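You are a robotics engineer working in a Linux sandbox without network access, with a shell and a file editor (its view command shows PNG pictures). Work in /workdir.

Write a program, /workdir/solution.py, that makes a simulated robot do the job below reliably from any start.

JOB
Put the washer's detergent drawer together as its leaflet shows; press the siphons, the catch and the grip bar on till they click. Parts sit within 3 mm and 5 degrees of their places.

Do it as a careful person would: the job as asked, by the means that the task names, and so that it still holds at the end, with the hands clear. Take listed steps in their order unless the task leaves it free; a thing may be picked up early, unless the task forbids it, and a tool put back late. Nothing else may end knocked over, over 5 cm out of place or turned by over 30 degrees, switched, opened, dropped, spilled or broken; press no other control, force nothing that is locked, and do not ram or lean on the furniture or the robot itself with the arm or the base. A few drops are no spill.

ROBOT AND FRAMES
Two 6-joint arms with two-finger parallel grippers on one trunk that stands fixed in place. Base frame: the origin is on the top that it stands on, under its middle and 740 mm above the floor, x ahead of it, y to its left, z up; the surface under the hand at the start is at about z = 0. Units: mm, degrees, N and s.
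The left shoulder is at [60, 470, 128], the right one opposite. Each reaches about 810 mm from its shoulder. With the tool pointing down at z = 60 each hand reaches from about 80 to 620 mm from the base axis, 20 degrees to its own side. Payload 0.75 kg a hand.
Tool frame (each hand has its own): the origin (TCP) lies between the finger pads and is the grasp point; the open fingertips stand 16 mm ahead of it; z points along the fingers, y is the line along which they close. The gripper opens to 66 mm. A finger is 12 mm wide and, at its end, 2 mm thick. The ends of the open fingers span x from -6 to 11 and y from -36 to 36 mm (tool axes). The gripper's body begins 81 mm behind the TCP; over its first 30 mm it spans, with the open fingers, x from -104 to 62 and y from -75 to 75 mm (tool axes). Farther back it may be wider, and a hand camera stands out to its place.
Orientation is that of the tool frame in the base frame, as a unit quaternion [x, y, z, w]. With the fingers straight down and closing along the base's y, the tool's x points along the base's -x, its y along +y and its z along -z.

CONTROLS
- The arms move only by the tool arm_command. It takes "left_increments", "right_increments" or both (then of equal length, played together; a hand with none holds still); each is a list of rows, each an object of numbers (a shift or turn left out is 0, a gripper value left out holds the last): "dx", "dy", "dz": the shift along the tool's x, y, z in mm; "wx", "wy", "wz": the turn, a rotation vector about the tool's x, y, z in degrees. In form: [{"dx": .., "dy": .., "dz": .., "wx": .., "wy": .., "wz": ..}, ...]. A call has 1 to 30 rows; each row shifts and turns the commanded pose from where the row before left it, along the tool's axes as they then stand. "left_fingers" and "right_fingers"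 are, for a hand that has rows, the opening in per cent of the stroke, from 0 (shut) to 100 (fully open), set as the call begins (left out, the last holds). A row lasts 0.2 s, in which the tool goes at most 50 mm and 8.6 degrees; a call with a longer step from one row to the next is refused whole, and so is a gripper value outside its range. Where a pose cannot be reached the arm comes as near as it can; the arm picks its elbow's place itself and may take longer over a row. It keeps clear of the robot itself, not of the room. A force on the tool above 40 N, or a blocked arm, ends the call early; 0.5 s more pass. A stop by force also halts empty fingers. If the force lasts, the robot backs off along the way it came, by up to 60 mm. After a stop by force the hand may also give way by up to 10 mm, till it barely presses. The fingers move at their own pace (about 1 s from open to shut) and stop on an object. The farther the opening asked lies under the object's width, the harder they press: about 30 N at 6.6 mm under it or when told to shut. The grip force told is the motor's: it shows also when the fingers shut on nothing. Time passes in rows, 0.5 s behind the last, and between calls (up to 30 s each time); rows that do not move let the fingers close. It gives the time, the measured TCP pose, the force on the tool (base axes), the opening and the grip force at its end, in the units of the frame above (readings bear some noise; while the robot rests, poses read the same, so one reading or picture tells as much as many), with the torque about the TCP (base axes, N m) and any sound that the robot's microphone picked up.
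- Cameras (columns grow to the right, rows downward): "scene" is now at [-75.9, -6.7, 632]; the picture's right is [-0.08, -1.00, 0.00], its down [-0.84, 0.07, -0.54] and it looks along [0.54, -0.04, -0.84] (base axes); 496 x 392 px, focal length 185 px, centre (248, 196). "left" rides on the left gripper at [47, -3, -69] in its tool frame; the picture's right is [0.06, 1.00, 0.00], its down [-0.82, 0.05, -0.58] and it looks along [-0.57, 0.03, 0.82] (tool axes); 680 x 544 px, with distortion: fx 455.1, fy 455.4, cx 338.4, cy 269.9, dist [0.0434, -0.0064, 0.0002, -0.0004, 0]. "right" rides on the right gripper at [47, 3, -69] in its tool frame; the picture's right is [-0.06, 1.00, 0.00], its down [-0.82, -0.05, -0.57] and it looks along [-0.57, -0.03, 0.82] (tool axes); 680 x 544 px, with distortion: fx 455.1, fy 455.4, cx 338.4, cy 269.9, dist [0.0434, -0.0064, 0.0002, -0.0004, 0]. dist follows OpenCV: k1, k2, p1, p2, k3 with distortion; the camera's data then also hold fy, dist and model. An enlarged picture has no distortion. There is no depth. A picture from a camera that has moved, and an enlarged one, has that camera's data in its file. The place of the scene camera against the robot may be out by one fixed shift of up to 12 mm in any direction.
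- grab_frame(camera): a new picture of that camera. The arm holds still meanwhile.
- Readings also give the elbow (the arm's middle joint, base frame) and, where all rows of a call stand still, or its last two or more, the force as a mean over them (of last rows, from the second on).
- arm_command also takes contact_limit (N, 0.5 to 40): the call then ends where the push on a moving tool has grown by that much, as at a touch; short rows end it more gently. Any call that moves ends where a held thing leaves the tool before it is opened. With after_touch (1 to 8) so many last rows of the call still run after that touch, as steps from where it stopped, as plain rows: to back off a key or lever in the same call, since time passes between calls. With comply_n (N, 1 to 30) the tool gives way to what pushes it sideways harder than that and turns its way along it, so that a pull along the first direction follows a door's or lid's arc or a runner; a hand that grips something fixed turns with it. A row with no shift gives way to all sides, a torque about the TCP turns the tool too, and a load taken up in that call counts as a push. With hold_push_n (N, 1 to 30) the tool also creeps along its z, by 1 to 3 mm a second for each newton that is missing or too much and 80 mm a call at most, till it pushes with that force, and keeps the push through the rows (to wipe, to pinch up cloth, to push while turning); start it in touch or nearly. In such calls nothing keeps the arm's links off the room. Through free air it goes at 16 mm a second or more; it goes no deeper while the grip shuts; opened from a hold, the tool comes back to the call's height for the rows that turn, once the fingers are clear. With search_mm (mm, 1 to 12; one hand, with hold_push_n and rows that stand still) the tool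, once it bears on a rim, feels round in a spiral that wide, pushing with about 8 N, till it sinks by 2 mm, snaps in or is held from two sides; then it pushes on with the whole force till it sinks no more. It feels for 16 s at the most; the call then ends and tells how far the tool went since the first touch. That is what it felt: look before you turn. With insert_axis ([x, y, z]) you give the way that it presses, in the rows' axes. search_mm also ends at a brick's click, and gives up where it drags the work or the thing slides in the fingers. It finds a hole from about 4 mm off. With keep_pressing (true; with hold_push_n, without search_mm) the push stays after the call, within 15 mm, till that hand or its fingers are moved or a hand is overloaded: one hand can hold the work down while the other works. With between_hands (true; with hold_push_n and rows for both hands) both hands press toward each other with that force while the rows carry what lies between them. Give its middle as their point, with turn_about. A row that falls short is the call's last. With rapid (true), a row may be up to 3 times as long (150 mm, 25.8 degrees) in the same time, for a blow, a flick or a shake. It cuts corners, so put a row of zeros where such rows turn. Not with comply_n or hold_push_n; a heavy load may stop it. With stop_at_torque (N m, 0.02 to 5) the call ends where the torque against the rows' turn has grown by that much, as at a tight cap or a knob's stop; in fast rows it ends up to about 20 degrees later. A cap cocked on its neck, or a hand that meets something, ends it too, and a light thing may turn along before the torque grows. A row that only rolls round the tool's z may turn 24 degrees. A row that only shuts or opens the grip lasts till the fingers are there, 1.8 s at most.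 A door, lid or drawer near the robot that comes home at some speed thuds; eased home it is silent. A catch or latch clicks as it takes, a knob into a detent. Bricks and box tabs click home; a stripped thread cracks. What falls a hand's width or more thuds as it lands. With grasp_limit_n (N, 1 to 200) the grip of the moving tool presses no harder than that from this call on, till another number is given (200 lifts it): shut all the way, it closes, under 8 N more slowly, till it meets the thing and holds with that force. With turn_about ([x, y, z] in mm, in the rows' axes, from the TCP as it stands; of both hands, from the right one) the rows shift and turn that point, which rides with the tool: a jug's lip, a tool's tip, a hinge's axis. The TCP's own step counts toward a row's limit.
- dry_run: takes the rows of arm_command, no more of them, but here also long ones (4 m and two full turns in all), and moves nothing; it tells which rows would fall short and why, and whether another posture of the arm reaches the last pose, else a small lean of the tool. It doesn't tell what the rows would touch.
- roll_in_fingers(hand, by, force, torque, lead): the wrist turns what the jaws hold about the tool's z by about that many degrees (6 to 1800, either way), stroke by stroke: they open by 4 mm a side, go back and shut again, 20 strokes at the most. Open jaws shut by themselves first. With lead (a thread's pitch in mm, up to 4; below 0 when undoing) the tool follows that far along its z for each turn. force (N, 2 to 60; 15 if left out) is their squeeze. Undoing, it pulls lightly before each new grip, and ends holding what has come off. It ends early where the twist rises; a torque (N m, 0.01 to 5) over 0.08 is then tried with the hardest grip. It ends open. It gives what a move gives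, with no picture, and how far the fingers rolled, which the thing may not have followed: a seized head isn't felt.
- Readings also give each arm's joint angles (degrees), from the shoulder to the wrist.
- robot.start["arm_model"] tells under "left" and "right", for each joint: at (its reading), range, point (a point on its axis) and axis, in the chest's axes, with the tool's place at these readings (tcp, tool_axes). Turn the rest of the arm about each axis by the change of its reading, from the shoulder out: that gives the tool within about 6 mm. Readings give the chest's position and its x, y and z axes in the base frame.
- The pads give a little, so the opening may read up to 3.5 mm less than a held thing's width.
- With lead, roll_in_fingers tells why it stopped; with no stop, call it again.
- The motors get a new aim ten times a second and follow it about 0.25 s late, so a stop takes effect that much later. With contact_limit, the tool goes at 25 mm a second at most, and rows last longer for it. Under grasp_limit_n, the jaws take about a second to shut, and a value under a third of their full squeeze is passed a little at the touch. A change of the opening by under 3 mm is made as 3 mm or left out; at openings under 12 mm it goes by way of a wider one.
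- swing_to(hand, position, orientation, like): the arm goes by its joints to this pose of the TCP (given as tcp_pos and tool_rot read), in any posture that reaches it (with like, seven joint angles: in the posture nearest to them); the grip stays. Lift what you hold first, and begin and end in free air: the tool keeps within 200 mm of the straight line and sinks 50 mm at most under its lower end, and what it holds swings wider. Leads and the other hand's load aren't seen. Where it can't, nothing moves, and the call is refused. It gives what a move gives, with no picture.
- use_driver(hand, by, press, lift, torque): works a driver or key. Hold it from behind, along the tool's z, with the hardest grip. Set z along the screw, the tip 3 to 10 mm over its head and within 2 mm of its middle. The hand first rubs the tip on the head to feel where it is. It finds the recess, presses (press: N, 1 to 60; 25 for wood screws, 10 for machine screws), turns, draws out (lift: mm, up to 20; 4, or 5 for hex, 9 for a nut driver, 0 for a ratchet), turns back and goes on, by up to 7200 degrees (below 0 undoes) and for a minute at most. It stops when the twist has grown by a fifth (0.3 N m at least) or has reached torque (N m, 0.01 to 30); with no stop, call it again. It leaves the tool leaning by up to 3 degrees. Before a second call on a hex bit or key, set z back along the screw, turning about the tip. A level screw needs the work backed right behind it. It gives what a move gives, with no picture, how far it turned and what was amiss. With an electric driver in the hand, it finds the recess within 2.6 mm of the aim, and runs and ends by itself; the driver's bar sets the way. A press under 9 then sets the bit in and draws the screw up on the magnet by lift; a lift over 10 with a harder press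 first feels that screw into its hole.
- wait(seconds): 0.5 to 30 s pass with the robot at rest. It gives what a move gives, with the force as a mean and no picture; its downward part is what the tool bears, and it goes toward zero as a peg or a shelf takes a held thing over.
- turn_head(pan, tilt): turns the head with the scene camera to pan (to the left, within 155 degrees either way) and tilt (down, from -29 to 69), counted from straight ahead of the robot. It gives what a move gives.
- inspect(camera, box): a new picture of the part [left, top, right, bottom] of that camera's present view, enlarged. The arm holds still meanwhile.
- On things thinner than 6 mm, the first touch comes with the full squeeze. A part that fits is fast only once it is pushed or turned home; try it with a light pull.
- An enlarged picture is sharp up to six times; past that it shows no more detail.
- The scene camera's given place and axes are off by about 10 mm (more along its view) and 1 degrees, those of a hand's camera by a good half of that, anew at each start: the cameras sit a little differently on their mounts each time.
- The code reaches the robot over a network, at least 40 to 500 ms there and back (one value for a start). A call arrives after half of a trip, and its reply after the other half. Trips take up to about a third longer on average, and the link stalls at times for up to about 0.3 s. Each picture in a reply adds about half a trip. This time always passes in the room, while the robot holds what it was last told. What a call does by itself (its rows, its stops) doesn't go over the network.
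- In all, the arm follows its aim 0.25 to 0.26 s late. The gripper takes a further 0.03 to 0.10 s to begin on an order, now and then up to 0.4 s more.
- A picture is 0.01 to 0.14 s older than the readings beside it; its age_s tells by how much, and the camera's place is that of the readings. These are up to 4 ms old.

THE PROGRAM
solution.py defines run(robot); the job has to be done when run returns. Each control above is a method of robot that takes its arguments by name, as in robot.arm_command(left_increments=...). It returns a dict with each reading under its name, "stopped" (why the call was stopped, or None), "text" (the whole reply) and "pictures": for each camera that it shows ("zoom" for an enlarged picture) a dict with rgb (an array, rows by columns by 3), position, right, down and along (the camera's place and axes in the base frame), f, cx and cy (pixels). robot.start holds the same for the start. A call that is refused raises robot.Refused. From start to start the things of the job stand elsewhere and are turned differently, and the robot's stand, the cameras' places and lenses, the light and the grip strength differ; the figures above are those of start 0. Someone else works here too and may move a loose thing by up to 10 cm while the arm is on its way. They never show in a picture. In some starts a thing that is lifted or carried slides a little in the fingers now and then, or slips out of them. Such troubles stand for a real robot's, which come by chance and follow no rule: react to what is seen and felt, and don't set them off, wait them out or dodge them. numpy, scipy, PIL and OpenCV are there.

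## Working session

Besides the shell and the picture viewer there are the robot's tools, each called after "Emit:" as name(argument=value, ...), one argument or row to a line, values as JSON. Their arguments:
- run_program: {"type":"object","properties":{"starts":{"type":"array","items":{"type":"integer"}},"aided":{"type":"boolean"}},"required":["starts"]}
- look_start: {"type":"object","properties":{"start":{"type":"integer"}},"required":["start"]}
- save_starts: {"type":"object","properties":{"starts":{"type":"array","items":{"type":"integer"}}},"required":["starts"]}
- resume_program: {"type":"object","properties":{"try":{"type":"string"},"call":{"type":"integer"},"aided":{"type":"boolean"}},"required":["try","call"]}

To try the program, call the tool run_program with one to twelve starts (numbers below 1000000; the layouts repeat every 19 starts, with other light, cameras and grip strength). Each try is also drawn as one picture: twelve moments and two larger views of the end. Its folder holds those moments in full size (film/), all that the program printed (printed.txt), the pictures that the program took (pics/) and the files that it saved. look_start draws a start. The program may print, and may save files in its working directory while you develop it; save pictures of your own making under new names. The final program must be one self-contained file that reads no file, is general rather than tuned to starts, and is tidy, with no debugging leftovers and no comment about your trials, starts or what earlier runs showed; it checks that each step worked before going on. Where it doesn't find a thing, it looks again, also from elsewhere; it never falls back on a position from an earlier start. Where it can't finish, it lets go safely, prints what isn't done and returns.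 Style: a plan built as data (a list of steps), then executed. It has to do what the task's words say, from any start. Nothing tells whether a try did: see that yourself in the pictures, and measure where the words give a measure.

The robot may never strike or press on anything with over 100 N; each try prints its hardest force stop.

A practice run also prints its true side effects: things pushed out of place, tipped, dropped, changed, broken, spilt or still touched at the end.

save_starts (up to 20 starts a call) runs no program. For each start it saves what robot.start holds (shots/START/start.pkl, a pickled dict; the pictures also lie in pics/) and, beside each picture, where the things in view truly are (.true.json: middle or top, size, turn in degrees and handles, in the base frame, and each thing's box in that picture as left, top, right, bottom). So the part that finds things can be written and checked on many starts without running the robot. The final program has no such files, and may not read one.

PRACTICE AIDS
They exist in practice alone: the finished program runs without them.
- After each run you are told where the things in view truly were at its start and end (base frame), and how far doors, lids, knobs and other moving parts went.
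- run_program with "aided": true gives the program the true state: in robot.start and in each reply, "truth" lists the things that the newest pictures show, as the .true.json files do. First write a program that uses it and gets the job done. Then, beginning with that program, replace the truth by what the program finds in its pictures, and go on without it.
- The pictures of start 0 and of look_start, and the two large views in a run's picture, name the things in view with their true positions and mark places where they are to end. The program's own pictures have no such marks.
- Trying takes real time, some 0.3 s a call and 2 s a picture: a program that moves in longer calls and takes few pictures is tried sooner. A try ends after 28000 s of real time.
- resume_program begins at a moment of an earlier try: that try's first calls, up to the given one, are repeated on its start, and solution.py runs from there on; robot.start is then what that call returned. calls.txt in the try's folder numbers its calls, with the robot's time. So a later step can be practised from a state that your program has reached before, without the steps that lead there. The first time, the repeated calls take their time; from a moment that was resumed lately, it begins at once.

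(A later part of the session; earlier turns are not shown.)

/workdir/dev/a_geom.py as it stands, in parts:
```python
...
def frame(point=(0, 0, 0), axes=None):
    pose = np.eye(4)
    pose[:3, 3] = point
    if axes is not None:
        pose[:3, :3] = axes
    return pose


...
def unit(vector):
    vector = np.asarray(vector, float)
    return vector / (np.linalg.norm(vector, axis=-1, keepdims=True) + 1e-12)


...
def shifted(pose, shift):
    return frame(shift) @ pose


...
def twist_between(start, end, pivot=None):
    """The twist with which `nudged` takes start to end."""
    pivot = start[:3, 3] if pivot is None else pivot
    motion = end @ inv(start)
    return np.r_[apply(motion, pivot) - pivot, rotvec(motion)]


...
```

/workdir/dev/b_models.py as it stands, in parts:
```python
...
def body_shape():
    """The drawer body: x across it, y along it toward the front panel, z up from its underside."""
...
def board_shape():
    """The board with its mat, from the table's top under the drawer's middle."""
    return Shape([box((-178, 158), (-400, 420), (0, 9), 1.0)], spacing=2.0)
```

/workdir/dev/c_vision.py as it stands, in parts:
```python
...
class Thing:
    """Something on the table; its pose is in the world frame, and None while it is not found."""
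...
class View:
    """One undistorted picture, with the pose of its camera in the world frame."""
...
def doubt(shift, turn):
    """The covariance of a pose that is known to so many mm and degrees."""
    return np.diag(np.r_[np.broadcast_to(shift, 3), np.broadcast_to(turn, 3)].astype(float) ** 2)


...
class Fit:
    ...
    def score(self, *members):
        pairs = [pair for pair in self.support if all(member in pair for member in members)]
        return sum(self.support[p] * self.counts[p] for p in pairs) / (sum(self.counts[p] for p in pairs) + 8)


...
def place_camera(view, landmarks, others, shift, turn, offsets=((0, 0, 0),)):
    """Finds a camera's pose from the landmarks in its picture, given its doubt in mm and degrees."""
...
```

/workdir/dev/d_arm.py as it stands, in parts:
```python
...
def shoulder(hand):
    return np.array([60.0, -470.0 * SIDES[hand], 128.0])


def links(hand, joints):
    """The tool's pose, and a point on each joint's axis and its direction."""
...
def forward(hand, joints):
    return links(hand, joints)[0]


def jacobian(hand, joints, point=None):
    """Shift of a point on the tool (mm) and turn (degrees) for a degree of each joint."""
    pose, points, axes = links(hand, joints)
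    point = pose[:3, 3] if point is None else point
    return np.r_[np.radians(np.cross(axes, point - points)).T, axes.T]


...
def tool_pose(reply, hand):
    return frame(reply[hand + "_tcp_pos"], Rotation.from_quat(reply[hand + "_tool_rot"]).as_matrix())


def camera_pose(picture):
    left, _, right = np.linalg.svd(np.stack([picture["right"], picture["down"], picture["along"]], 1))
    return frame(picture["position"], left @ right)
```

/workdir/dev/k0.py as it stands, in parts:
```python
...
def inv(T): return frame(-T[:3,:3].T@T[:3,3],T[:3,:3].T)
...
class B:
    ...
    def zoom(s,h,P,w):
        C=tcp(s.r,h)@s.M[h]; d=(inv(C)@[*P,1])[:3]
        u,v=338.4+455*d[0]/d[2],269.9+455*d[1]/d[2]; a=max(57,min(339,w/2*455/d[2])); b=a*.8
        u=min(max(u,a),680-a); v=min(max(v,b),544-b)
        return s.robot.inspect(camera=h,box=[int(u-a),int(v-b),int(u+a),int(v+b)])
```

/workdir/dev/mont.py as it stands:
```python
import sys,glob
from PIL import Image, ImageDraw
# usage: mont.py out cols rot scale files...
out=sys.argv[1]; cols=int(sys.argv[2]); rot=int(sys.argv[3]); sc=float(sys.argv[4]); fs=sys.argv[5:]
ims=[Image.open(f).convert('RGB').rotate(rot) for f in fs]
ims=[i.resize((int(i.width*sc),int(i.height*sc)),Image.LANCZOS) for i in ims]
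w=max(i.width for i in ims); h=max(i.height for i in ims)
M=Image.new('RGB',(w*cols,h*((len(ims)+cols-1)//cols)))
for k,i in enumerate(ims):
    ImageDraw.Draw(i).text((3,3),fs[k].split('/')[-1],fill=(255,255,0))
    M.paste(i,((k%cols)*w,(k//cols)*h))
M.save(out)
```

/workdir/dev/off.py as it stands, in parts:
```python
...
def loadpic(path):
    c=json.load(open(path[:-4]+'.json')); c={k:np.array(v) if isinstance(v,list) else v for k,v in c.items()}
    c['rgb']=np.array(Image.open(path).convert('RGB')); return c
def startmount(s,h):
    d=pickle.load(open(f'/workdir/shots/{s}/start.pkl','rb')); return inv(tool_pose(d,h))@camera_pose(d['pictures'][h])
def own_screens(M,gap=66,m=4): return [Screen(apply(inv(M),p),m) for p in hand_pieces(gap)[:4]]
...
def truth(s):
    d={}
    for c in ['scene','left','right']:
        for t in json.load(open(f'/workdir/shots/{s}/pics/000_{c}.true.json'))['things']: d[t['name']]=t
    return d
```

View /tmp/m.png

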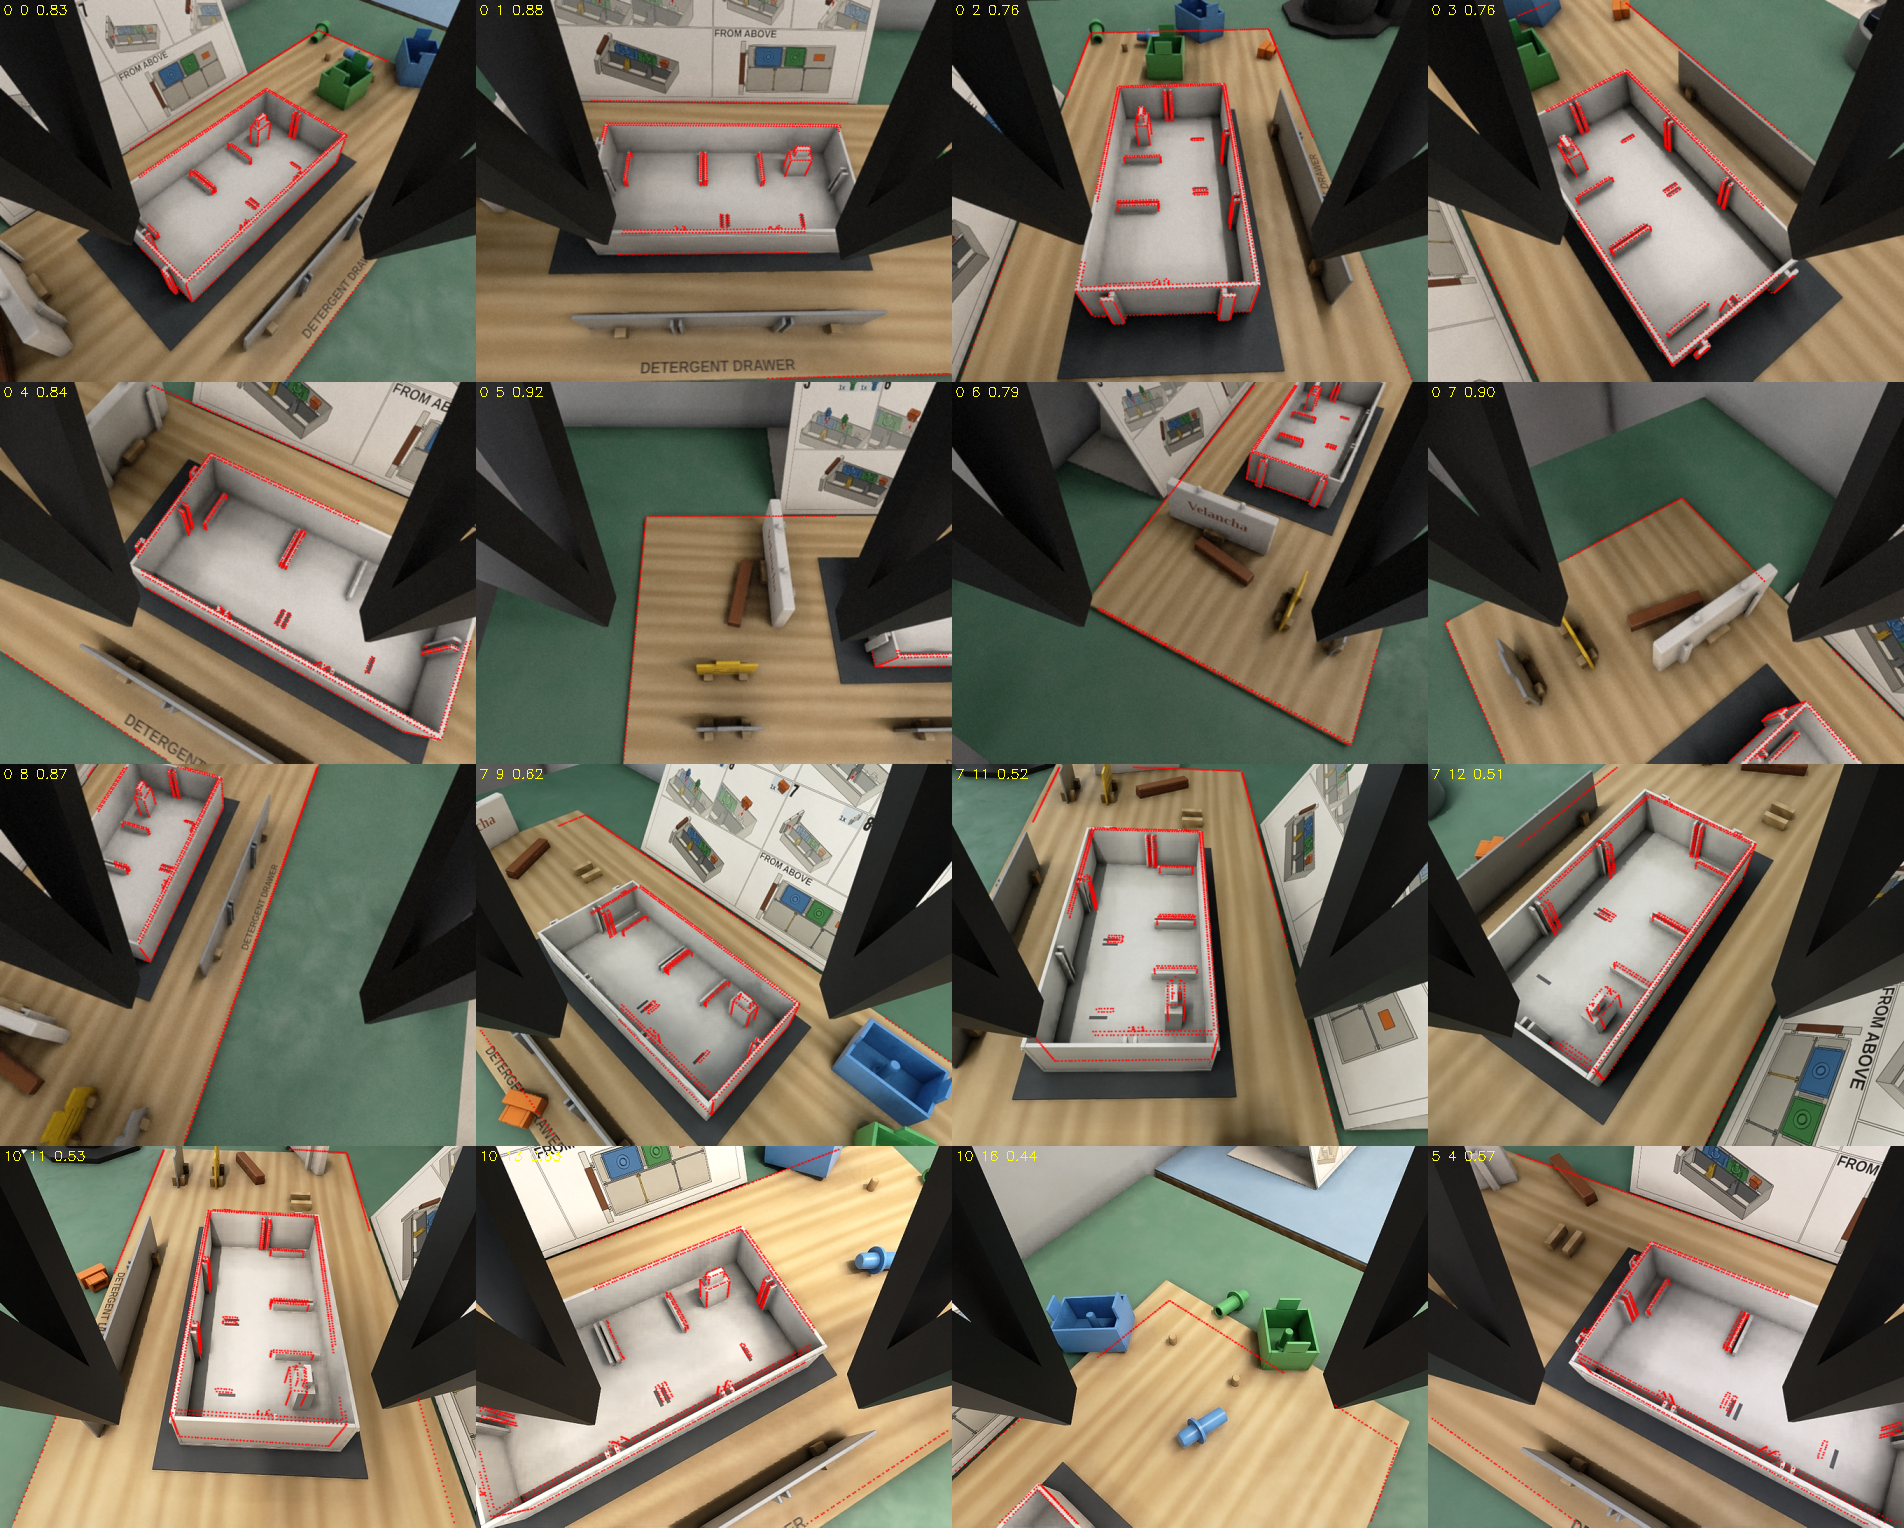

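```bash
cd /workdir; cat > dev/loc9.py <<'E'
import os; os.environ['OPENBLAS_NUM_THREADS']='1'
exec(open('/workdir/dev/off.py').read())
cv2.setNumThreads(1)
body=Thing('body',body_shape(),'white'); board=Thing('board',board_shape())
out={}
for s in eval(sys.argv[1]):
    D=f'/workdir/runs/009_start{s}/'; log=pickle.load(open(D+'log.pkl','rb')); fs=sorted(glob.glob(D+'pics/*zoom.png'))
    c=truth(s)['detergent drawer board']['centre']; board.pose=frame([c[0]+10,c[1]-10,0]); body.pose=frame([c[0]+10,c[1]-10,11])
    res=[]; t0=time.time()
    for (h,pc,r,cmd),f in zip(log,fs):
        p=loadpic(f); M=startmount(s,h); v=View(p,camera_pose(pc),own_screens(M),[.93,1,1.08])
        C=v.pose; best=(0,C)
        for d in (0,-12,12,-24,24):
            v.pose=shifted(C,C[:3,2]*d)
            sc=place_camera(v,[body,board],[body,board],12,4.5)
            if sc>best[0]: best=(sc,v.pose)
            if sc>.85: break
        v.pose=best[1]
        for k in range(2): sc=fit([(v,body),(v,board)],{v:(v.pose,doubt(20,5))},[body,board],(14,10,8,6,4,3,2.5)).score(v)
        R=fit([(v,body),(v,board)],{v:(v.pose,doubt(50,15))},[body,board],(4,3,2.5))
        res.append((h,f,camera_pose(pc),v.pose,R.score(v),M,r,R.covariance[v]))
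    print(s,np.array([r[4] for r in res]),round((time.time()-t0)/len(res),2)); out[s]=res
pickle.dump(out,open(sys.argv[2],'wb'))
E
python3 dev/loc9.py "[0,1,2,3,4,5]" /tmp/locA.pkl & python3 dev/loc9.py "[7,9,10,15,18]" /tmp/locB.pkl; wait
cat > /tmp/t2.py <<'E'
exec(open('/workdir/dev/off.py').read())
out={**pickle.load(open('/tmp/locA.pkl','rb')),**pickle.load(open('/tmp/locB.pkl','rb'))}
pickle.dump(out,open('/workdir/dev/loc9.pkl','wb'))
for s in (7,10):
    print(s)
    for h,f,C,T,sc,M,r,cov in out[s]:
        print(h[0],round(sc,2),twist_between(C,T),np.sqrt(np.diag(cov)))
E
python3 /tmp/t2.py
```

```text
7 [0.82 0.81 0.77 0.79 0.68 0.73 0.77 0.78 0.86 0.84 0.76 0.8  0.77 0.64 0.86 0.78 0.88 0.86] 0.86
9 [0.81 0.83 0.77 0.68 0.82 0.84 0.74 0.87 0.85 0.84 0.88 0.77 0.81 0.83 0.88 0.74 0.9  0.85] 0.79
10 [0.85 0.89 0.79 0.79 0.86 0.87 0.8  0.89 0.89 0.85 0.89 0.8  0.76 0.83 0.75 0.76 0.84 0.88] 0.79
15 [0.83 0.9  0.8  0.78 0.84 0.9  0.73 0.88 0.89 0.87 0.91 0.8  0.81 0.86 0.89 0.8  0.91 0.88] 0.68
18 [0.82 0.85 0.78 0.76 0.83 0.92 0.79 0.91 0.88 0.83 0.86 0.78 0.74 0.83 0.77 0.78 0.84 0.85] 0.72
0 [0.83 0.87 0.75 0.74 0.83 0.9  0.78 0.89 0.87 0.84 0.87 0.78 0.68 0.84 0.83 0.69 0.91 0.89] 0.86
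1 [0.85 0.86 0.8  0.77 0.79 0.85 0.79 0.78 0.88 0.83 0.88 0.76 0.81 0.88 0.89 0.77 0.86 0.88] 0.84
2 [0.82 0.89 0.78 0.67 0.82 0.86 0.79 0.89 0.85 0.83 0.89 0.77 0.79 0.83 0.86 0.69 0.88 0.88] 0.84
3 [0.81 0.84 0.79 0.78 0.81 0.88 0.73 0.88 0.84 0.83 0.87 0.77 0.8  0.84 0.85 0.79 0.73 0.84] 0.86
4 [0.83 0.85 0.76 0.8  0.78 0.77 0.76 0.82 0.87 0.82 0.87 0.77 0.79 0.82 0.83 0.74 0.89 0.85] 0.79
5 [0.85 0.86 0.81 0.77 0.82 0.75 0.71 0.58 0.88 0.83 0.87 0.78 0.67 0.82 0.83 0.7  0.9  0.87] 0.78
7
l 0.82 [  3.59 -11.7   -5.86  -1.87  -0.64  -2.43] [0.32 0.23 0.37 0.04 0.06 0.03]
l 0.81 [ 7.28 -4.87 -6.76 -1.98 -0.86 -2.35] [0.26 0.67 0.36 0.1  0.06 0.06]
l 0.77 [ -3.83 -13.14  -4.67  -1.54  -1.08  -2.32] [0.26 0.11 0.25 0.03 0.05 0.02]
l 0.79 [-13.17  -9.44  -5.8   -1.37  -1.41  -2.53] [0.22 0.19 0.2  0.03 0.04 0.04]
l 0.68 [ 4.4  -0.7  -7.66 -1.96 -1.58 -1.86] [0.33 0.66 0.23 0.11 0.07 0.06]
l 0.73 [ 8.08 -6.27 -7.52 -1.33 -1.62 -2.14] [0.6  1.08 0.26 0.14 0.08 0.05]
l 0.77 [ -2.26 -10.91  -5.6   -0.6   -1.88  -2.48] [1.   0.44 0.35 0.06 0.12 0.03]
l 0.78 [11.08 -1.07 -8.16 -0.37 -1.03 -1.86] [0.91 1.55 1.46 0.24 0.2  0.11]
l 0.86 [ -0.76 -13.89  -7.12  -1.77   0.37  -2.31] [0.61 0.86 0.66 0.15 0.1  0.02]
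r 0.84 [  4.42  11.95 -12.93  -0.47  -4.5   -2.02] [0.39 0.26 0.34 0.04 0.06 0.03]
r 0.76 [  7.88   6.95 -13.17   0.03  -2.57  -2.81] [0.26 0.67 0.29 0.1  0.05 0.06]
r 0.8 [ 0.05 16.55 -9.54 -2.21 -4.43 -1.4 ] [0.25 0.11 0.25 0.03 0.05 0.02]
r 0.77 [-14.1   16.94  -8.04  -1.37  -6.07  -2.66] [0.26 0.45 0.35 0.1  0.05 0.04]
r 0.64 [  4.18  17.65 -20.21  -3.61  -2.03  -3.68] [0.4  0.58 0.3  0.1  0.09 0.06]
r 0.86 [  4.14   5.4  -14.95  -3.52  -3.47  -2.65] [0.9  1.13 0.32 0.15 0.11 0.05]
r 0.78 [-0.66  5.75 -4.85 -4.9  -3.12 -2.06] [0.96 0.48 0.87 0.1  0.12 0.05]
r 0.88 [-7.47  5.15 -7.51 -1.77 -4.17 -2.13] [35.87 42.72 38.47  4.45  3.39  2.35]
r 0.86 [  1.58  12.88 -13.43  -0.37  -5.02  -2.05] [0.37 0.46 0.42 0.08 0.06 0.02]
10
l 0.85 [10.7  -0.75 -4.   -0.77  2.19 -1.5 ] [0.31 0.26 0.3  0.04 0.05 0.04]
l 0.89 [11.53  4.23 -2.36 -0.33  2.22 -1.79] [0.22 0.38 0.2  0.06 0.04 0.03]
l 0.79 [ 3.24 -5.06 -4.86 -1.32  1.05 -1.17] [0.25 0.11 0.18 0.02 0.04 0.02]
l 0.79 [-0.7  -3.67 -6.19 -1.14  1.09 -1.84] [0.27 0.17 0.2  0.03 0.05 0.03]
l 0.86 [ 8.91  7.48 -4.67 -0.98  2.02 -1.79] [0.19 0.35 0.16 0.07 0.04 0.03]
l 0.87 [ 6.61  2.32 -4.6  -1.39  0.89 -1.67] [0.56 1.09 0.73 0.13 0.09 0.05]
l 0.8 [ 4.93 -0.23 -6.91 -2.09  0.1  -1.58] [0.84 0.32 0.38 0.05 0.1  0.03]
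l 0.89 [ 0.42  6.83 -3.99 -1.05  1.05 -1.6 ] [0.49 0.47 0.26 0.07 0.07 0.04]
l 0.89 [ 7.93 -3.6  -1.62 -0.35  2.56 -1.47] [0.9  1.3  0.8  0.19 0.13 0.03]
r 0.85 [ 9.92  6.69 -7.23 -1.16 -1.04  2.  ] [0.32 0.3  0.3  0.04 0.05 0.04]
r 0.89 [10.61  3.81 -8.8  -1.18 -1.09  1.59] [0.21 1.02 0.45 0.12 0.06 0.11]
r 0.8 [-0.12  9.32 -6.59 -1.86 -1.39  2.42] [0.24 0.11 0.15 0.02 0.04 0.02]
r 0.76 [-6.13  7.26 -7.4  -1.68 -1.06  1.58] [0.29 0.33 0.2  0.07 0.05 0.04]
r 0.83 [  5.3    1.24 -12.46  -1.26  -1.63   1.67] [0.21 0.36 0.22 0.07 0.04 0.03]
r 0.75 [ 8.26  2.51 -9.85 -2.05 -0.77  1.83] [0.52 1.11 0.43 0.15 0.07 0.04]
r 0.76 [-2.29  8.57 -6.23 -2.51 -0.37  1.73] [0.9  0.32 0.43 0.05 0.11 0.04]
r 0.84 [  4.01  -4.62 -10.61  -1.96  -1.53   2.08] [0.39 0.5  0.23 0.08 0.05 0.04]
r 0.88 [20.48  5.08  0.97 -0.74  1.61  1.96] [0.89 1.05 0.68 0.17 0.13 0.03]
```

```bash
cd /workdir; cat > /tmp/t3.py <<'E'
exec(open('/workdir/dev/off.py').read())
out=pickle.load(open('/workdir/dev/loc9.pkl','rb'))
def torques(h,q):
    T,P,A=links(h,q)
    # masses: upper .8 at 60%, fore .75 at 50%, hand .9 at 90mm
    m=[(0.8,P[1]+(P[2]-P[1])*.65,1),(0.75,P[2]+(P[3]-P[2])*.55,2),(0.9,P[3]+T[:3,2]*80,5)]
    tau=np.zeros(6)
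    for mass,c,j in m:
        for i in range(j+1): tau[i]+=A[i]@np.cross((c-P[i])/1000,[0,0,-9.81*mass])
    return tau
def design(h,r,C):
    q=np.array(r[h+'_joint angles'])[[0,1,3,4,5,6]]
    J=jacobian(h,q,C[:3,3]); R=tool_pose(r,h)[:3,:3]
    Mo=np.zeros((6,6)); Mo[:3,:3]=R; Mo[3:,3:]=R
    B=np.zeros((6,6)); B[:3,:3]=np.eye(3); B[3:,3:]=np.eye(3)
    for i in range(3): B[:3,3+i]=np.radians(np.cross(np.eye(3)[i],C[:3,3]-shoulder(h)))
    tau=torques(h,q)
    return dict(off=J,mount=Mo,base=B,sag=(J*tau)[:,[1,2,4]],gain=J*(q-[50,15,60,0,105,0])/50),tau
for terms in ({'off':2,'mount':[4,4,4,.7,.7,.7]},{'off':2,'mount':[4,4,4,.7,.7,.7],'sag':.5},{'off':2,'mount':[4,4,4,.7,.7,.7],'sag':.5,'base':[3,3,3,.5,.5,.5]},{'off':2,'mount':[4,4,4,.7,.7,.7],'sag':.5,'gain':.5}):
  allres=[]; X=[]
  for s in out:
    for h in ('left','right'):
        rows=[]
        for hh,f,C,T,sc,M,r,cov in out[s]:
            if hh!=h or sc<.72 or np.sqrt(cov[0,0]+cov[1,1])>2: continue
            d,tau=design(h,r,C); rows.append((np.concatenate([d[k] for k in terms],1),twist_between(C,T),np.linalg.inv(cov*4+doubt(.7,.12))))
        pr=np.concatenate([np.broadcast_to(terms[k],d[k].shape[1]) for k in terms]).astype(float)
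        w=np.ones(len(rows))
        for it in range(6):
            H=np.diag(1/pr**2)+sum(wi*A.T@W@A for wi,(A,y,W) in zip(w,rows)); g=sum(wi*A.T@W@y for wi,(A,y,W) in zip(w,rows))
            x=np.linalg.solve(H,g); res=np.array([y-A@x for A,y,W in rows]); w=np.array([1/(1+e@W@e/15) for e,(A,y,W) in zip(res,rows)])
        allres+=list(res); X.append(x)
        if len(terms)==3: print(s,h[0],len(rows),x)
  allres=np.array(allres); print(terms,'\n med abs',np.median(np.abs(allres),0),'p90',np.percentile(np.abs(allres),90,0)); print(' mean',np.mean(X,0),'\n sd  ',np.std(X,0))
print(tau)
E
python3 /tmp/t3.py
```

```text
{'off': 2, 'mount': [4, 4, 4, 0.7, 0.7, 0.7]} 
 med abs [1.7  1.01 0.81 0.15 0.35 0.06] p90 [4.82 3.87 3.31 0.45 0.64 0.16]
 mean [ 0.    0.09 -0.15 -0.13 -0.2  -0.44 -1.73  0.14  1.71 -0.01  0.16  0.05] 
 sd   [1.06 0.63 0.44 2.69 1.19 2.33 4.75 3.2  5.16 0.34 0.31 0.3 ]
0 l 9 [ 0.36 -1.31  0.04 -0.51 -1.57 -1.17 -1.16  2.34  2.24  0.28  0.03  0.05  0.09  0.18  0.  ]
0 r 6 [ 0.11  1.79 -0.98 -2.38  2.5  -4.09  3.5  -2.04 -5.68 -0.45  0.36 -0.44 -0.04 -0.12 -0.33]
1 l 9 [ 1.46 -1.   -0.38 -2.68 -1.77 -1.02  1.42  1.11  1.24  0.03  0.3   0.07  0.08  0.12 -0.01]
1 r 9 [-2.73 -1.58  0.44  6.74  0.14  0.5  -3.83 -2.95  5.96  0.25 -0.18  0.16  0.11  0.09 -0.03]
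2 l 8 [-0.47  0.39 -0.81 -0.11  1.33  0.62  2.9   4.   -5.35 -0.17 -0.03 -0.19  0.01  0.12 -0.01]
2 r 7 [-0.61 -0.29 -0.95  1.52  0.18 -3.21 -0.58 -0.11  3.1   0.04  0.19 -0.39  0.03  0.26 -0.06]
3 l 8 [-0.2   0.52 -1.78  0.13  0.26  3.92 -2.66  2.64 -1.29  0.22  0.24 -0.53 -0.01  0.34 -0.07]
3 r 9 [-0.27 -1.05  0.07  0.72 -0.9   0.71  0.77 -1.55  2.92 -0.56 -0.12  0.15  0.09  0.13 -0.01]
4 l 9 [ 0.92 -0.16 -1.25 -1.04 -1.34 -1.12  4.13  0.61  5.26  0.18 -0.18  0.13  0.02  0.32 -0.08]
4 r 9 [-0.53 -0.88 -1.16  1.51 -0.64  4.14  3.95  3.54 -0.55  0.4   0.4   0.41  0.06  0.4   0.03]
5 l 7 [ 0.36  1.52 -1.09 -3.59  2.4  -2.52 -8.72  1.86 -0.89  0.62 -0.01  0.26 -0.02  0.11 -0.2 ]
5 r 7 [ 1.05  0.3  -1.76 -1.73 -0.63 -2.83  2.41  0.92 -6.76 -0.75 -0.24 -0.37  0.02  0.33 -0.15]
7 l 8 [  0.23  -0.54  -0.06   0.25  -1.47  -1.74 -10.13  -4.75   5.41   0.06  -0.29   0.37   0.03   0.09  -0.  ]
7 r 7 [  1.68  -1.31   0.26  -3.77  -2.71   2.65 -10.91  -1.61   8.54   0.37   1.     0.33   0.13   0.15  -0.01]
9 l 8 [ 0.31 -0.07 -0.28 -1.8  -0.04  0.02  0.37 -7.   -4.63 -0.12  0.59  0.18  0.05  0.11 -0.08]
9 r 9 [-1.7  -2.33  0.15  4.66 -1.6   1.24  4.41  0.3  -0.61 -0.52  0.57  0.22  0.12  0.22  0.14]
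10 l 9 [-1.03 -0.33 -0.36  2.08  0.05 -1.91 -6.9   1.72  3.1  -0.34  0.14  0.18  0.05  0.14 -0.12]
10 r 9 [ 0.68  0.22  0.2  -2.2  -0.15 -1.56 -8.48  1.87  4.53  0.05  0.02 -0.26  0.01  0.01 -0.13]
15 l 8 [-1.09 -0.75 -0.45  1.87  0.38 -3.76  0.58  4.07 -0.07  0.13  0.7   0.36  0.06  0.21 -0.08]
15 r 9 [-0.29 -1.19 -0.09  1.83 -1.36 -0.89 -5.05 -0.59 13.89  0.08  0.01 -0.09  0.1   0.09 -0.02]
18 l 9 [ 0.05 -1.18 -0.02  0.71 -0.94 -0.87 -7.07  5.12  5.98  0.18  0.54 -0.02  0.1   0.09  0.04]
18 r 9 [ 1.75  1.17 -0.83 -4.84  0.55  3.27 -3.05 -6.33 -5.22 -0.02  0.43  0.56 -0.   -0.04 -0.17]
{'off': 2, 'mount': [4, 4, 4, 0.7, 0.7, 0.7], 'sag': 0.5} 
 med abs [1.53 0.98 0.75 0.17 0.29 0.07] p90 [4.58 4.17 2.96 0.5  0.61 0.17]
 mean [ 0.   -0.36 -0.5  -0.12 -0.33 -0.44 -2.    0.14  1.41 -0.    0.2   0.05  0.05  0.15 -0.06] 
 sd   [1.06 1.01 0.64 2.69 1.27 2.32 4.86 3.2  5.06 0.34 0.33 0.3  0.05 0.12 0.1 ]
{'off': 2, 'mount': [4, 4, 4, 0.7, 0.7, 0.7], 'sag': 0.5, 'base': [3, 3, 3, 0.5, 0.5, 0.5]} 
 med abs [1.25 0.78 0.72 0.13 0.22 0.06] p90 [3.47 3.14 2.59 0.45 0.55 0.14]
 mean [-0.06 -0.79 -0.41 -0.24 -0.3  -0.52 -1.71  0.04  1.39  0.    0.12  0.05  0.04  0.1  -0.1  -1.09 -0.31  0.27  0.01  0.53 -0.01] 
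 sd   [0.79 0.54 0.54 2.62 1.32 2.26 4.9  3.22 3.5  0.34 0.32 0.29 0.03 0.11 0.06 3.74 2.4  1.92 0.46 0.32 0.05]
{'off': 2, 'mount': [4, 4, 4, 0.7, 0.7, 0.7], 'sag': 0.5, 'gain': 0.5} 
 med abs [1.53 0.97 0.76 0.17 0.28 0.08] p90 [4.41 3.95 2.97 0.48 0.6  0.19]
 mean [ 0.01 -0.57 -0.49 -0.12 -0.39 -0.43 -1.93  0.12  1.08 -0.    0.19  0.05  0.08  0.16 -0.01 -0.05 -0.1   0.07  0.01  0.15 -0.  ] 
 sd   [1.06 0.86 0.48 2.7  1.2  2.32 4.8  3.19 5.39 0.33 0.33 0.29 0.04 0.13 0.08 0.23 0.13 0.22 0.17 0.13 0.05]
[ 0.    4.86  3.57  0.01 -0.19 -0.  ]
```

```bash
cd /workdir; cat >> /tmp/t3.py <<'E'
print('-----')
terms={'off':2,'mount':[4,4,4,.7,.7,.7],'sag':.3}
tab={}
for s in out:
    for h in ('left','right'):
        rows=[];ids=[]
        for k,(hh,f,C,T,sc,M,r,cov) in enumerate(out[s]):
            if hh!=h or sc<.72 or np.sqrt(cov[0,0]+cov[1,1])>2: continue
            d,tau=design(h,r,C); rows.append((np.concatenate([d[k] for k in terms],1),twist_between(C,T),np.linalg.inv(cov*4+doubt(.7,.12)))); ids.append((k,C))
        pr=np.concatenate([np.broadcast_to(terms[k],d[k].shape[1]) for k in terms]).astype(float)
        H=np.diag(1/pr**2)+sum(A.T@W@A for (A,y,W) in rows); g=sum(A.T@W@y for (A,y,W) in rows)
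        x=np.linalg.solve(H,g)
        for (k,C),(A,y,W) in zip(ids,rows): tab.setdefault(k,[]).append(y-A@x)
for k in sorted(tab): print(k,len(tab[k]),np.mean(tab[k],0),np.std(tab[k],0))
s=1
for k,(hh,f,C,T,sc,M,r,cov) in enumerate(out[s]):
    q=np.array(r[hh+'_joint angles'])[[0,1,3,4,5,6]]
    print(k,twist_between(tool_pose(r,hh)@M,C),twist_between(forward(hh,q),tool_pose(r,hh)))
E
python3 /tmp/t3.py | sed -n '/-----/,$p'; cat runs/009_start1/pics/$(ls runs/009_start1/pics | grep zoom.json | head -1)
```

```text
-----
0 11 [ 2.6   0.63 -0.03 -0.26  0.41 -0.  ] [0.92 1.03 0.44 0.12 0.12 0.1 ]
1 11 [ 1.28 -0.18  1.28 -0.05  0.26  0.03] [0.94 0.98 1.17 0.19 0.18 0.05]
2 11 [-0.24 -0.22 -0.87 -0.05 -0.03 -0.04] [0.97 0.82 0.78 0.09 0.18 0.09]
3 9 [-1.91 -0.06  0.31 -0.06 -0.26  0.02] [1.08 0.67 0.6  0.05 0.2  0.1 ]
4 10 [ 0.46 -1.51 -0.04  0.24  0.12  0.03] [0.58 1.67 0.55 0.25 0.18 0.05]
5 10 [-1.54 -1.52 -1.08  0.31 -0.28  0.08] [1.48 1.45 1.15 0.14 0.19 0.06]
6 10 [-2.59  0.78 -0.23  0.11 -0.23  0.07] [2.17 3.96 1.68 0.4  0.28 0.11]
7 9 [-2.1  -2.49 -1.43  0.5  -0.32 -0.03] [2.13 1.09 0.82 0.21 0.33 0.16]
8 11 [ 2.76 -1.    3.08  0.14  0.48  0.06] [1.08 3.23 0.99 0.21 0.15 0.05]
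9 11 [ 2.49 -0.38 -0.12  0.2   0.39  0.06] [1.55 0.92 0.85 0.13 0.26 0.1 ]
10 11 [ 1.5   0.76  1.55 -0.05  0.38 -0.08] [1.46 0.75 0.79 0.15 0.11 0.05]
11 11 [-0.44  0.25 -1.01  0.04 -0.04  0.02] [0.87 0.53 0.87 0.07 0.18 0.12]
12 9 [-3.13 -0.24 -0.23  0.15 -0.31 -0.1 ] [1.76 0.58 0.7  0.11 0.2  0.07]
13 10 [ 0.05  1.01  0.03 -0.16  0.05 -0.15] [0.82 1.86 0.34 0.2  0.25 0.06]
14 9 [-0.03  1.34 -0.03 -0.38 -0.09 -0.03] [3.39 1.73 0.93 0.22 0.24 0.05]
15 8 [-3.56 -3.82 -0.77  0.06 -0.39 -0.  ] [3.23 2.99 1.4  0.27 0.3  0.13]
16 10 [-2.43  1.44 -0.92 -0.33 -0.42  0.05] [1.5  0.57 0.48 0.1  0.12 0.05]
17 11 [ 2.82  3.05  4.05 -0.34  0.57 -0.08] [4.75 3.57 2.15 0.38 0.74 0.05]
0 [ 0.12 -0.41  0.01 -0.02 -0.02 -0.08] [-0.17  0.69  0.55  0.   -0.08  0.08]
1 [ 0.14  0.02 -0.05  0.01  0.07  0.02] [ 0.15  0.24  0.58 -0.02 -0.14 -0.  ]
2 [ 0.36 -0.7   0.01  0.01  0.01 -0.04] [-0.48  0.06  0.28  0.   -0.06  0.02]
3 [-0.1  -0.77 -0.15  0.05 -0.05 -0.01] [-0.45  0.31  0.72 -0.1   0.09  0.03]
4 [-0.01  0.02  0.02  0.02 -0.01 -0.06] [-0.09  0.42  0.81  0.04 -0.06  0.04]
5 [-0.17 -0.28 -0.13  0.1   0.03  0.06] [-0.08  0.14  0.39 -0.08 -0.17 -0.02]
6 [-0.   -0.44 -0.31  0.01 -0.06 -0.03] [-0.36 -0.28  0.   -0.08  0.01  0.04]
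7 [-0.38 -0.19 -0.24 -0.02 -0.    0.02] [-0.22  0.41  0.15  0.07  0.06 -0.04]
8 [-0.05 -0.13 -0.15 -0.06 -0.05  0.02] [-0.13 -0.02 -0.13  0.06 -0.07 -0.02]
9 [0.12 0.81 0.22 0.02 0.07 0.09] [-0.17 -0.6   0.23 -0.01 -0.08 -0.08]
10 [-0.2   0.24  0.02  0.07 -0.06  0.12] [-0.33 -0.31  1.09  0.08 -0.08 -0.15]
11 [-0.2   0.82  0.13 -0.03  0.07  0.02] [ 0.02 -0.35  0.7   0.05 -0.08 -0.04]
12 [-0.04  1.07 -0.04 -0.1  -0.02  0.04] [-0.22 -0.5   0.1   0.02  0.11 -0.07]
13 [-0.67  0.02 -0.22  0.11 -0.01 -0.01] [ 0.33 -0.66  0.81 -0.06 -0.1  -0.1 ]
14 [-0.43 -0.13 -0.28  0.12 -0.05  0.03] [-0.3  -0.08  0.34  0.   -0.02 -0.09]
15 [-0.03  0.54  0.05 -0.01  0.1   0.  ] [-0.05 -0.24 -0.23  0.03 -0.03 -0.05]
16 [-0.32 -0.13  0.26  0.05 -0.04  0.09] [-0.4  -0.35  0.61 -0.04 -0.06 -0.12]
17 [ 0.25  0.55  0.13 -0.02  0.08 -0.02] [-0.18 -0.32  0.34  0.13 -0.06 -0.04]
{"position": [217.5, 171.0, 348.0], "right": [0.7054, 0.7088, 0.0009], "down": [0.5849, -0.5827, 0.5642], "along": [0.4004, -0.3976, -0.8256], "f": 463.0, "cx": 338.1, "cy": 270.6, "age_s": 0.071}
```

```bash
cd /workdir; cat > /tmp/t4.py <<'E'
exec(open('/tmp/t3.py').read().split('for terms in')[0])
def design2(h,r,C,T,prevq):
    d,tau=design(h,r,C); q=np.array(r[h+'_joint angles'])[[0,1,3,4,5,6]]; J=d['off']
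    d['back']=J*np.sign(q-prevq); 
    Tt,P,A=links(h,q)
    d['len']=np.r_[np.stack([unit(P[2]-P[1]),unit(P[3]-P[2])],1),np.zeros((3,2))]
    depth=(T[2,3]-30)/-T[2,2]
    d['foc']=np.r_[T[:3,2]*depth/100,0,0,0][:,None]
    # principal point shift: orbit-like
    R=T[:3,:3]
    d['orb']=np.stack([np.r_[np.cross(R[:,i],-R[:,2]*depth)*np.pi/180,R[:,i]] for i in (0,1)],1)
    d['sin']=np.c_[J*np.sin(np.radians(q)),J*np.cos(np.radians(q))]
    B=d['base']; d['bt']=B[:,:3]; d['br']=B[:,3:5]
    F=np.zeros((6,3))
    for i in range(3): F[:,i]=np.r_[np.radians(np.cross(np.eye(3)[i],C[:3,3]-[389,0,11])),np.eye(3)[i]]
    d['wr']=F
    return d
base={'off':2.5,'mount':[4,4,4,.6,.6,.6]}
for extra in ({},{'sag':.3},{'back':.3},{'len':3},{'foc':1},{'orb':.5},{'sin':1},{'bt':4},{'br':.7},{'wr':.7},{'gain':.5},{'sag':.3,'br':.7,'bt':4},{'sag':.3,'br':.7,'bt':4,'back':.3},{'sag':.3,'br':.7,'bt':4,'foc':1,'orb':.5}):
  terms={**base,**extra}; X=[]; ev=0; allres=[]
  for s in out:
    for h in ('left','right'):
        rows=[]; st=pickle.load(open(f'/workdir/shots/{s}/start.pkl','rb')); prevq=np.array(st[h+'_joint angles'])[[0,1,3,4,5,6]]
        for hh,f,C,T,sc,M,r,cov in out[s]:
            if hh!=h: continue
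            d=design2(h,r,C,T,prevq); prevq=np.array(r[h+'_joint angles'])[[0,1,3,4,5,6]]
            if sc<.76 or np.sqrt(cov[0,0]+cov[1,1])>1.2: continue
            rows.append((np.concatenate([d[k] for k in terms],1),twist_between(C,T),cov*9+doubt(.5,.08)))
        pr=np.concatenate([np.broadcast_to(terms[k],d[k].shape[1]) for k in terms]).astype(float)
        import scipy.linalg as sl
        A=np.concatenate([r[0] for r in rows]); y=np.concatenate([r[1] for r in rows]); S=sl.block_diag(*[r[2] for r in rows])+A@np.diag(pr**2)@A.T
        ev+=min(y@np.linalg.solve(S,y),150)+np.linalg.slogdet(S)[1]
        x=pr**2*(A.T@np.linalg.solve(S,y)); X.append(x); allres+=list((y-A@x).reshape(-1,6))
  print(extra,round(ev),np.median(np.abs(allres),0)); print('    mean',np.mean(X,0)[12:],'sd',np.std(X,0)[12:])
E
python3 /tmp/t4.py
```

```text
{} 1765 [1.79 0.94 0.78 0.14 0.36 0.06]
    mean [] sd []
{'sag': 0.3} 1715 [1.76 0.87 0.74 0.17 0.31 0.06]
    mean [0.04 0.07 0.  ] sd [0.07 0.14 0.07]
{'back': 0.3} 1985 [1.8  0.93 0.76 0.14 0.33 0.08]
    mean [ 0.   -0.04 -0.03  0.05 -0.03  0.01] sd [0.07 0.08 0.1  0.17 0.08 0.11]
{'len': 3} 1606 [1.81 0.79 0.76 0.14 0.35 0.07]
    mean [ 0.48 -0.74] sd [1.39 3.19]
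{'foc': 1} 1731 [1.7  0.93 0.72 0.14 0.36 0.06]
    mean [-0.69] sd [1.09]
{'orb': 0.5} 1763 [1.69 0.98 0.8  0.15 0.36 0.06]
    mean [0.14 0.02] sd [0.24 0.44]
{'sin': 1} 1862 [1.56 0.96 0.68 0.16 0.29 0.08]
    mean [ 0.2   0.39 -0.01  0.12 -0.09 -0.03  0.52  0.39 -0.07 -0.02 -0.31 -0.08] sd [0.65 0.44 0.36 0.4  0.2  0.17 0.53 0.41 0.46 0.36 0.49 0.26]
{'bt': 4} 1282 [1.83 0.82 0.69 0.14 0.34 0.07]
    mean [-1.84 -0.27  0.89] sd [4.68 2.63 2.54]
{'br': 0.7} 1575 [1.46 0.98 0.71 0.12 0.26 0.06]
    mean [0.   0.64] sd [0.72 0.51]
{'wr': 0.7} 1506 [1.54 0.72 0.6  0.12 0.31 0.05]
    mean [ 0.07  0.18 -0.03] sd [0.67 0.45 0.41]
{'gain': 0.5} 1770 [1.64 0.95 0.7  0.15 0.3  0.08]
    mean [-0.07  0.16  0.01  0.1   0.11 -0.01] sd [0.35 0.35 0.24 0.25 0.32 0.07]
{'sag': 0.3, 'br': 0.7, 'bt': 4} 1113 [1.3  0.64 0.65 0.13 0.23 0.06]
    mean [ 0.02  0.05 -0.02  0.04  0.6  -1.48 -0.4   0.75] sd [0.04 0.14 0.04 0.76 0.54 4.46 2.49 2.96]
{'sag': 0.3, 'br': 0.7, 'bt': 4, 'back': 0.3} 1431 [1.25 0.74 0.7  0.12 0.22 0.06]
    mean [ 0.03  0.   -0.01  0.03  0.62 -1.87 -0.17  0.8  -0.   -0.01  0.02  0.    0.01 -0.03] sd [0.04 0.11 0.03 0.71 0.51 4.24 2.86 3.16 0.04 0.06 0.07 0.1  0.07 0.06]
{'sag': 0.3, 'br': 0.7, 'bt': 4, 'foc': 1, 'orb': 0.5} 1129 [1.3  0.74 0.63 0.13 0.23 0.06]
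    mean [ 0.02  0.04 -0.02  0.04  0.57 -1.43 -0.4   0.69  0.03  0.03  0.01] sd [0.04 0.13 0.04 0.76 0.54 4.51 2.5  2.89 0.62 0.22 0.23]
```

```bash
cd /workdir; ls runs/007_start0/pics/*.png | xargs -n1 basename | tr '\n' ' '; D=runs/007_start0/pics; python3 dev/mont.py /tmp/m.png 3 180 0.9 $(ls $D/0{39,4?,50}_*.png 2>/dev/null| head -9)
```

```text
000_left.png 000_right.png 000_scene.png 004_zoom.png 006_zoom.png 007_zoom.png 010_zoom.png 011_zoom.png 013_zoom.png 016_zoom.png 017_zoom.png 018_zoom.png 022_zoom.png 023_zoom.png 024_zoom.png 028_zoom.png 029_zoom.png 030_zoom.png 034_zoom.png 035_zoom.png 036_zoom.png 039_zoom.png 041_zoom.png 044_zoom.png 045_zoom.png 049_zoom.png 050_zoom.png 054_zoom.png 058_zoom.png 062_zoom.png 066_zoom.png 070_zoom.png 073_zoom.png 077_zoom.png 081_zoom.png 086_zoom.png 090_zoom.png 095_zoom.png 096_zoom.png 097_zoom.png 100_zoom.png 101_zoom.png 102_zoom.png 106_zoom.png 107_zoom.png 108_zoom.png 112_zoom.png 113_zoom.png 114_zoom.png 118_zoom.png 121_zoom.png 122_zoom.png 123_zoom.png 127_zoom.png 128_zoom.png 129_zoom.png 133_zoom.png 134_zoom.png 135_zoom.png 139_zoom.png 140_zoom.png 141_zoom.png 144_zoom.png 145_zoom.png 146_zoom.png 150_zoom.png 153_zoom.png 157_zoom.png 160_zoom.png 164_zoom.png 167_zoom.png 171_zoom.png 174_zoom.png 177_zoom.png 
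```

View /tmp/m.png

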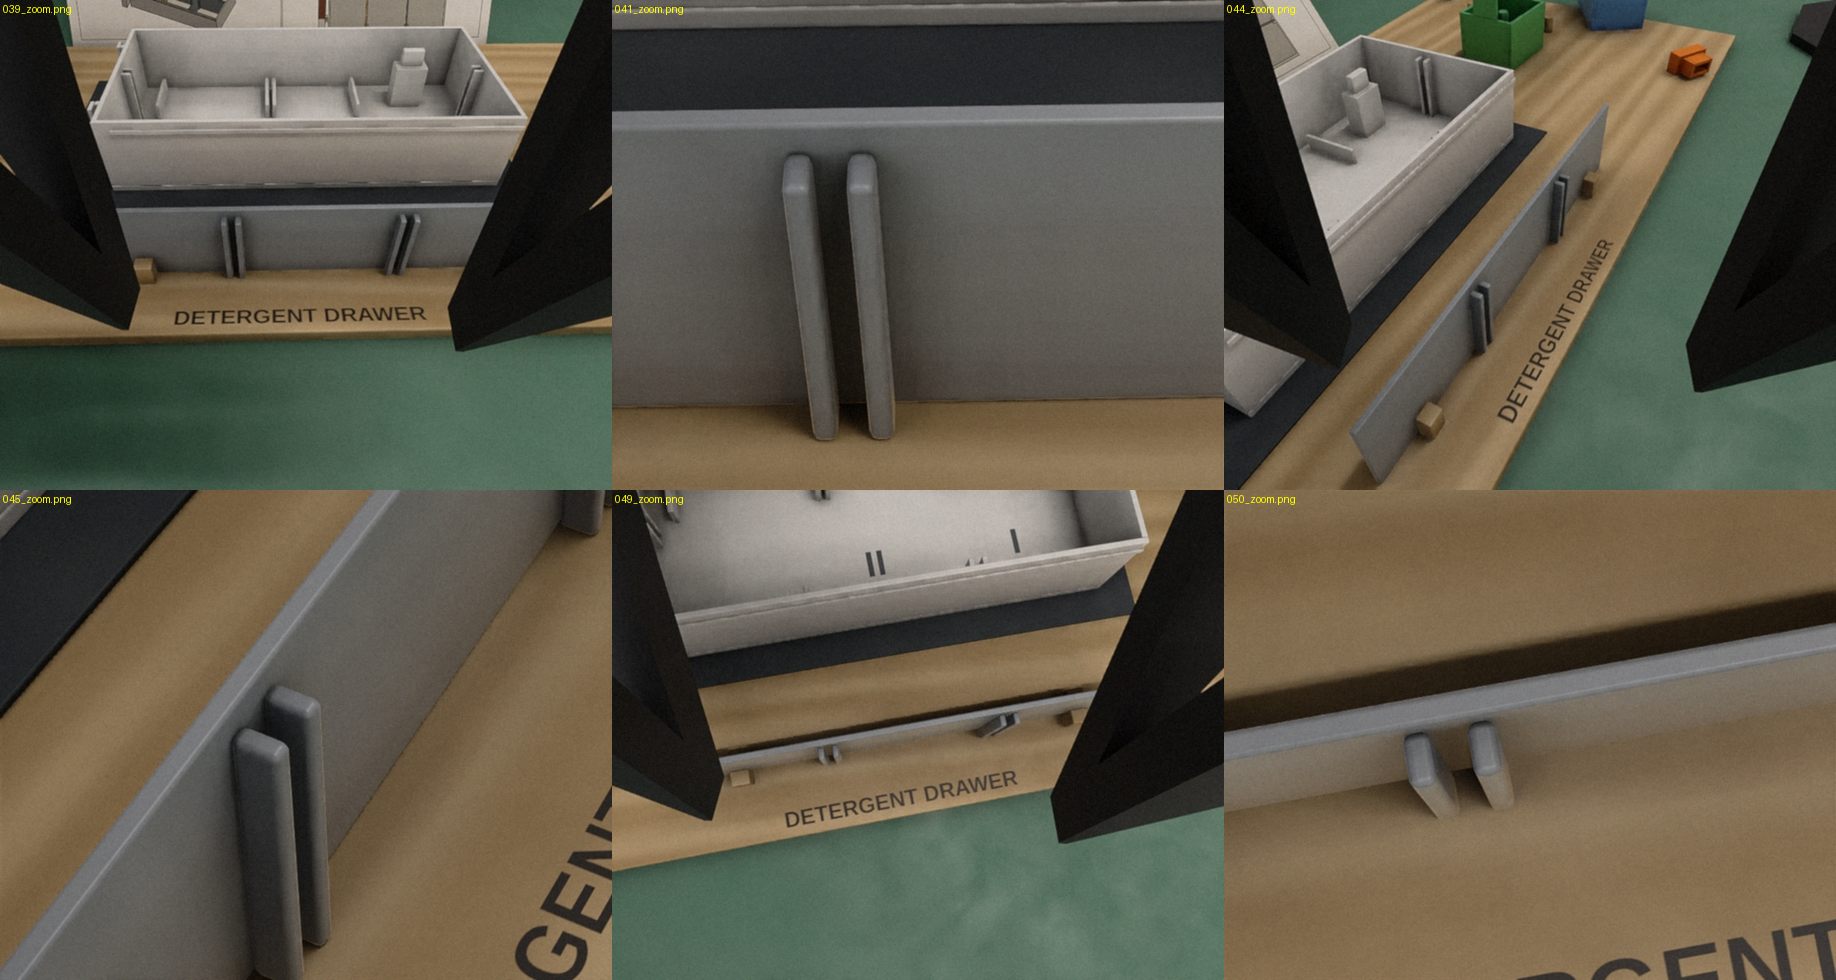

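```bash
cd /workdir; D=runs/007_start0/pics; python3 dev/mont.py /tmp/m.png 3 180 0.9 $D/0{54,58,62,66,70,73,77,81,86,90}_zoom.png $D/118_zoom.png;  python3 dev/mont.py /tmp/m2.png 4 180 0.7 $D/1{21,22,23,27,28,29,33,34,35,39,40,41,44,45,46,50}_zoom.png
```

```text
(no output)
```

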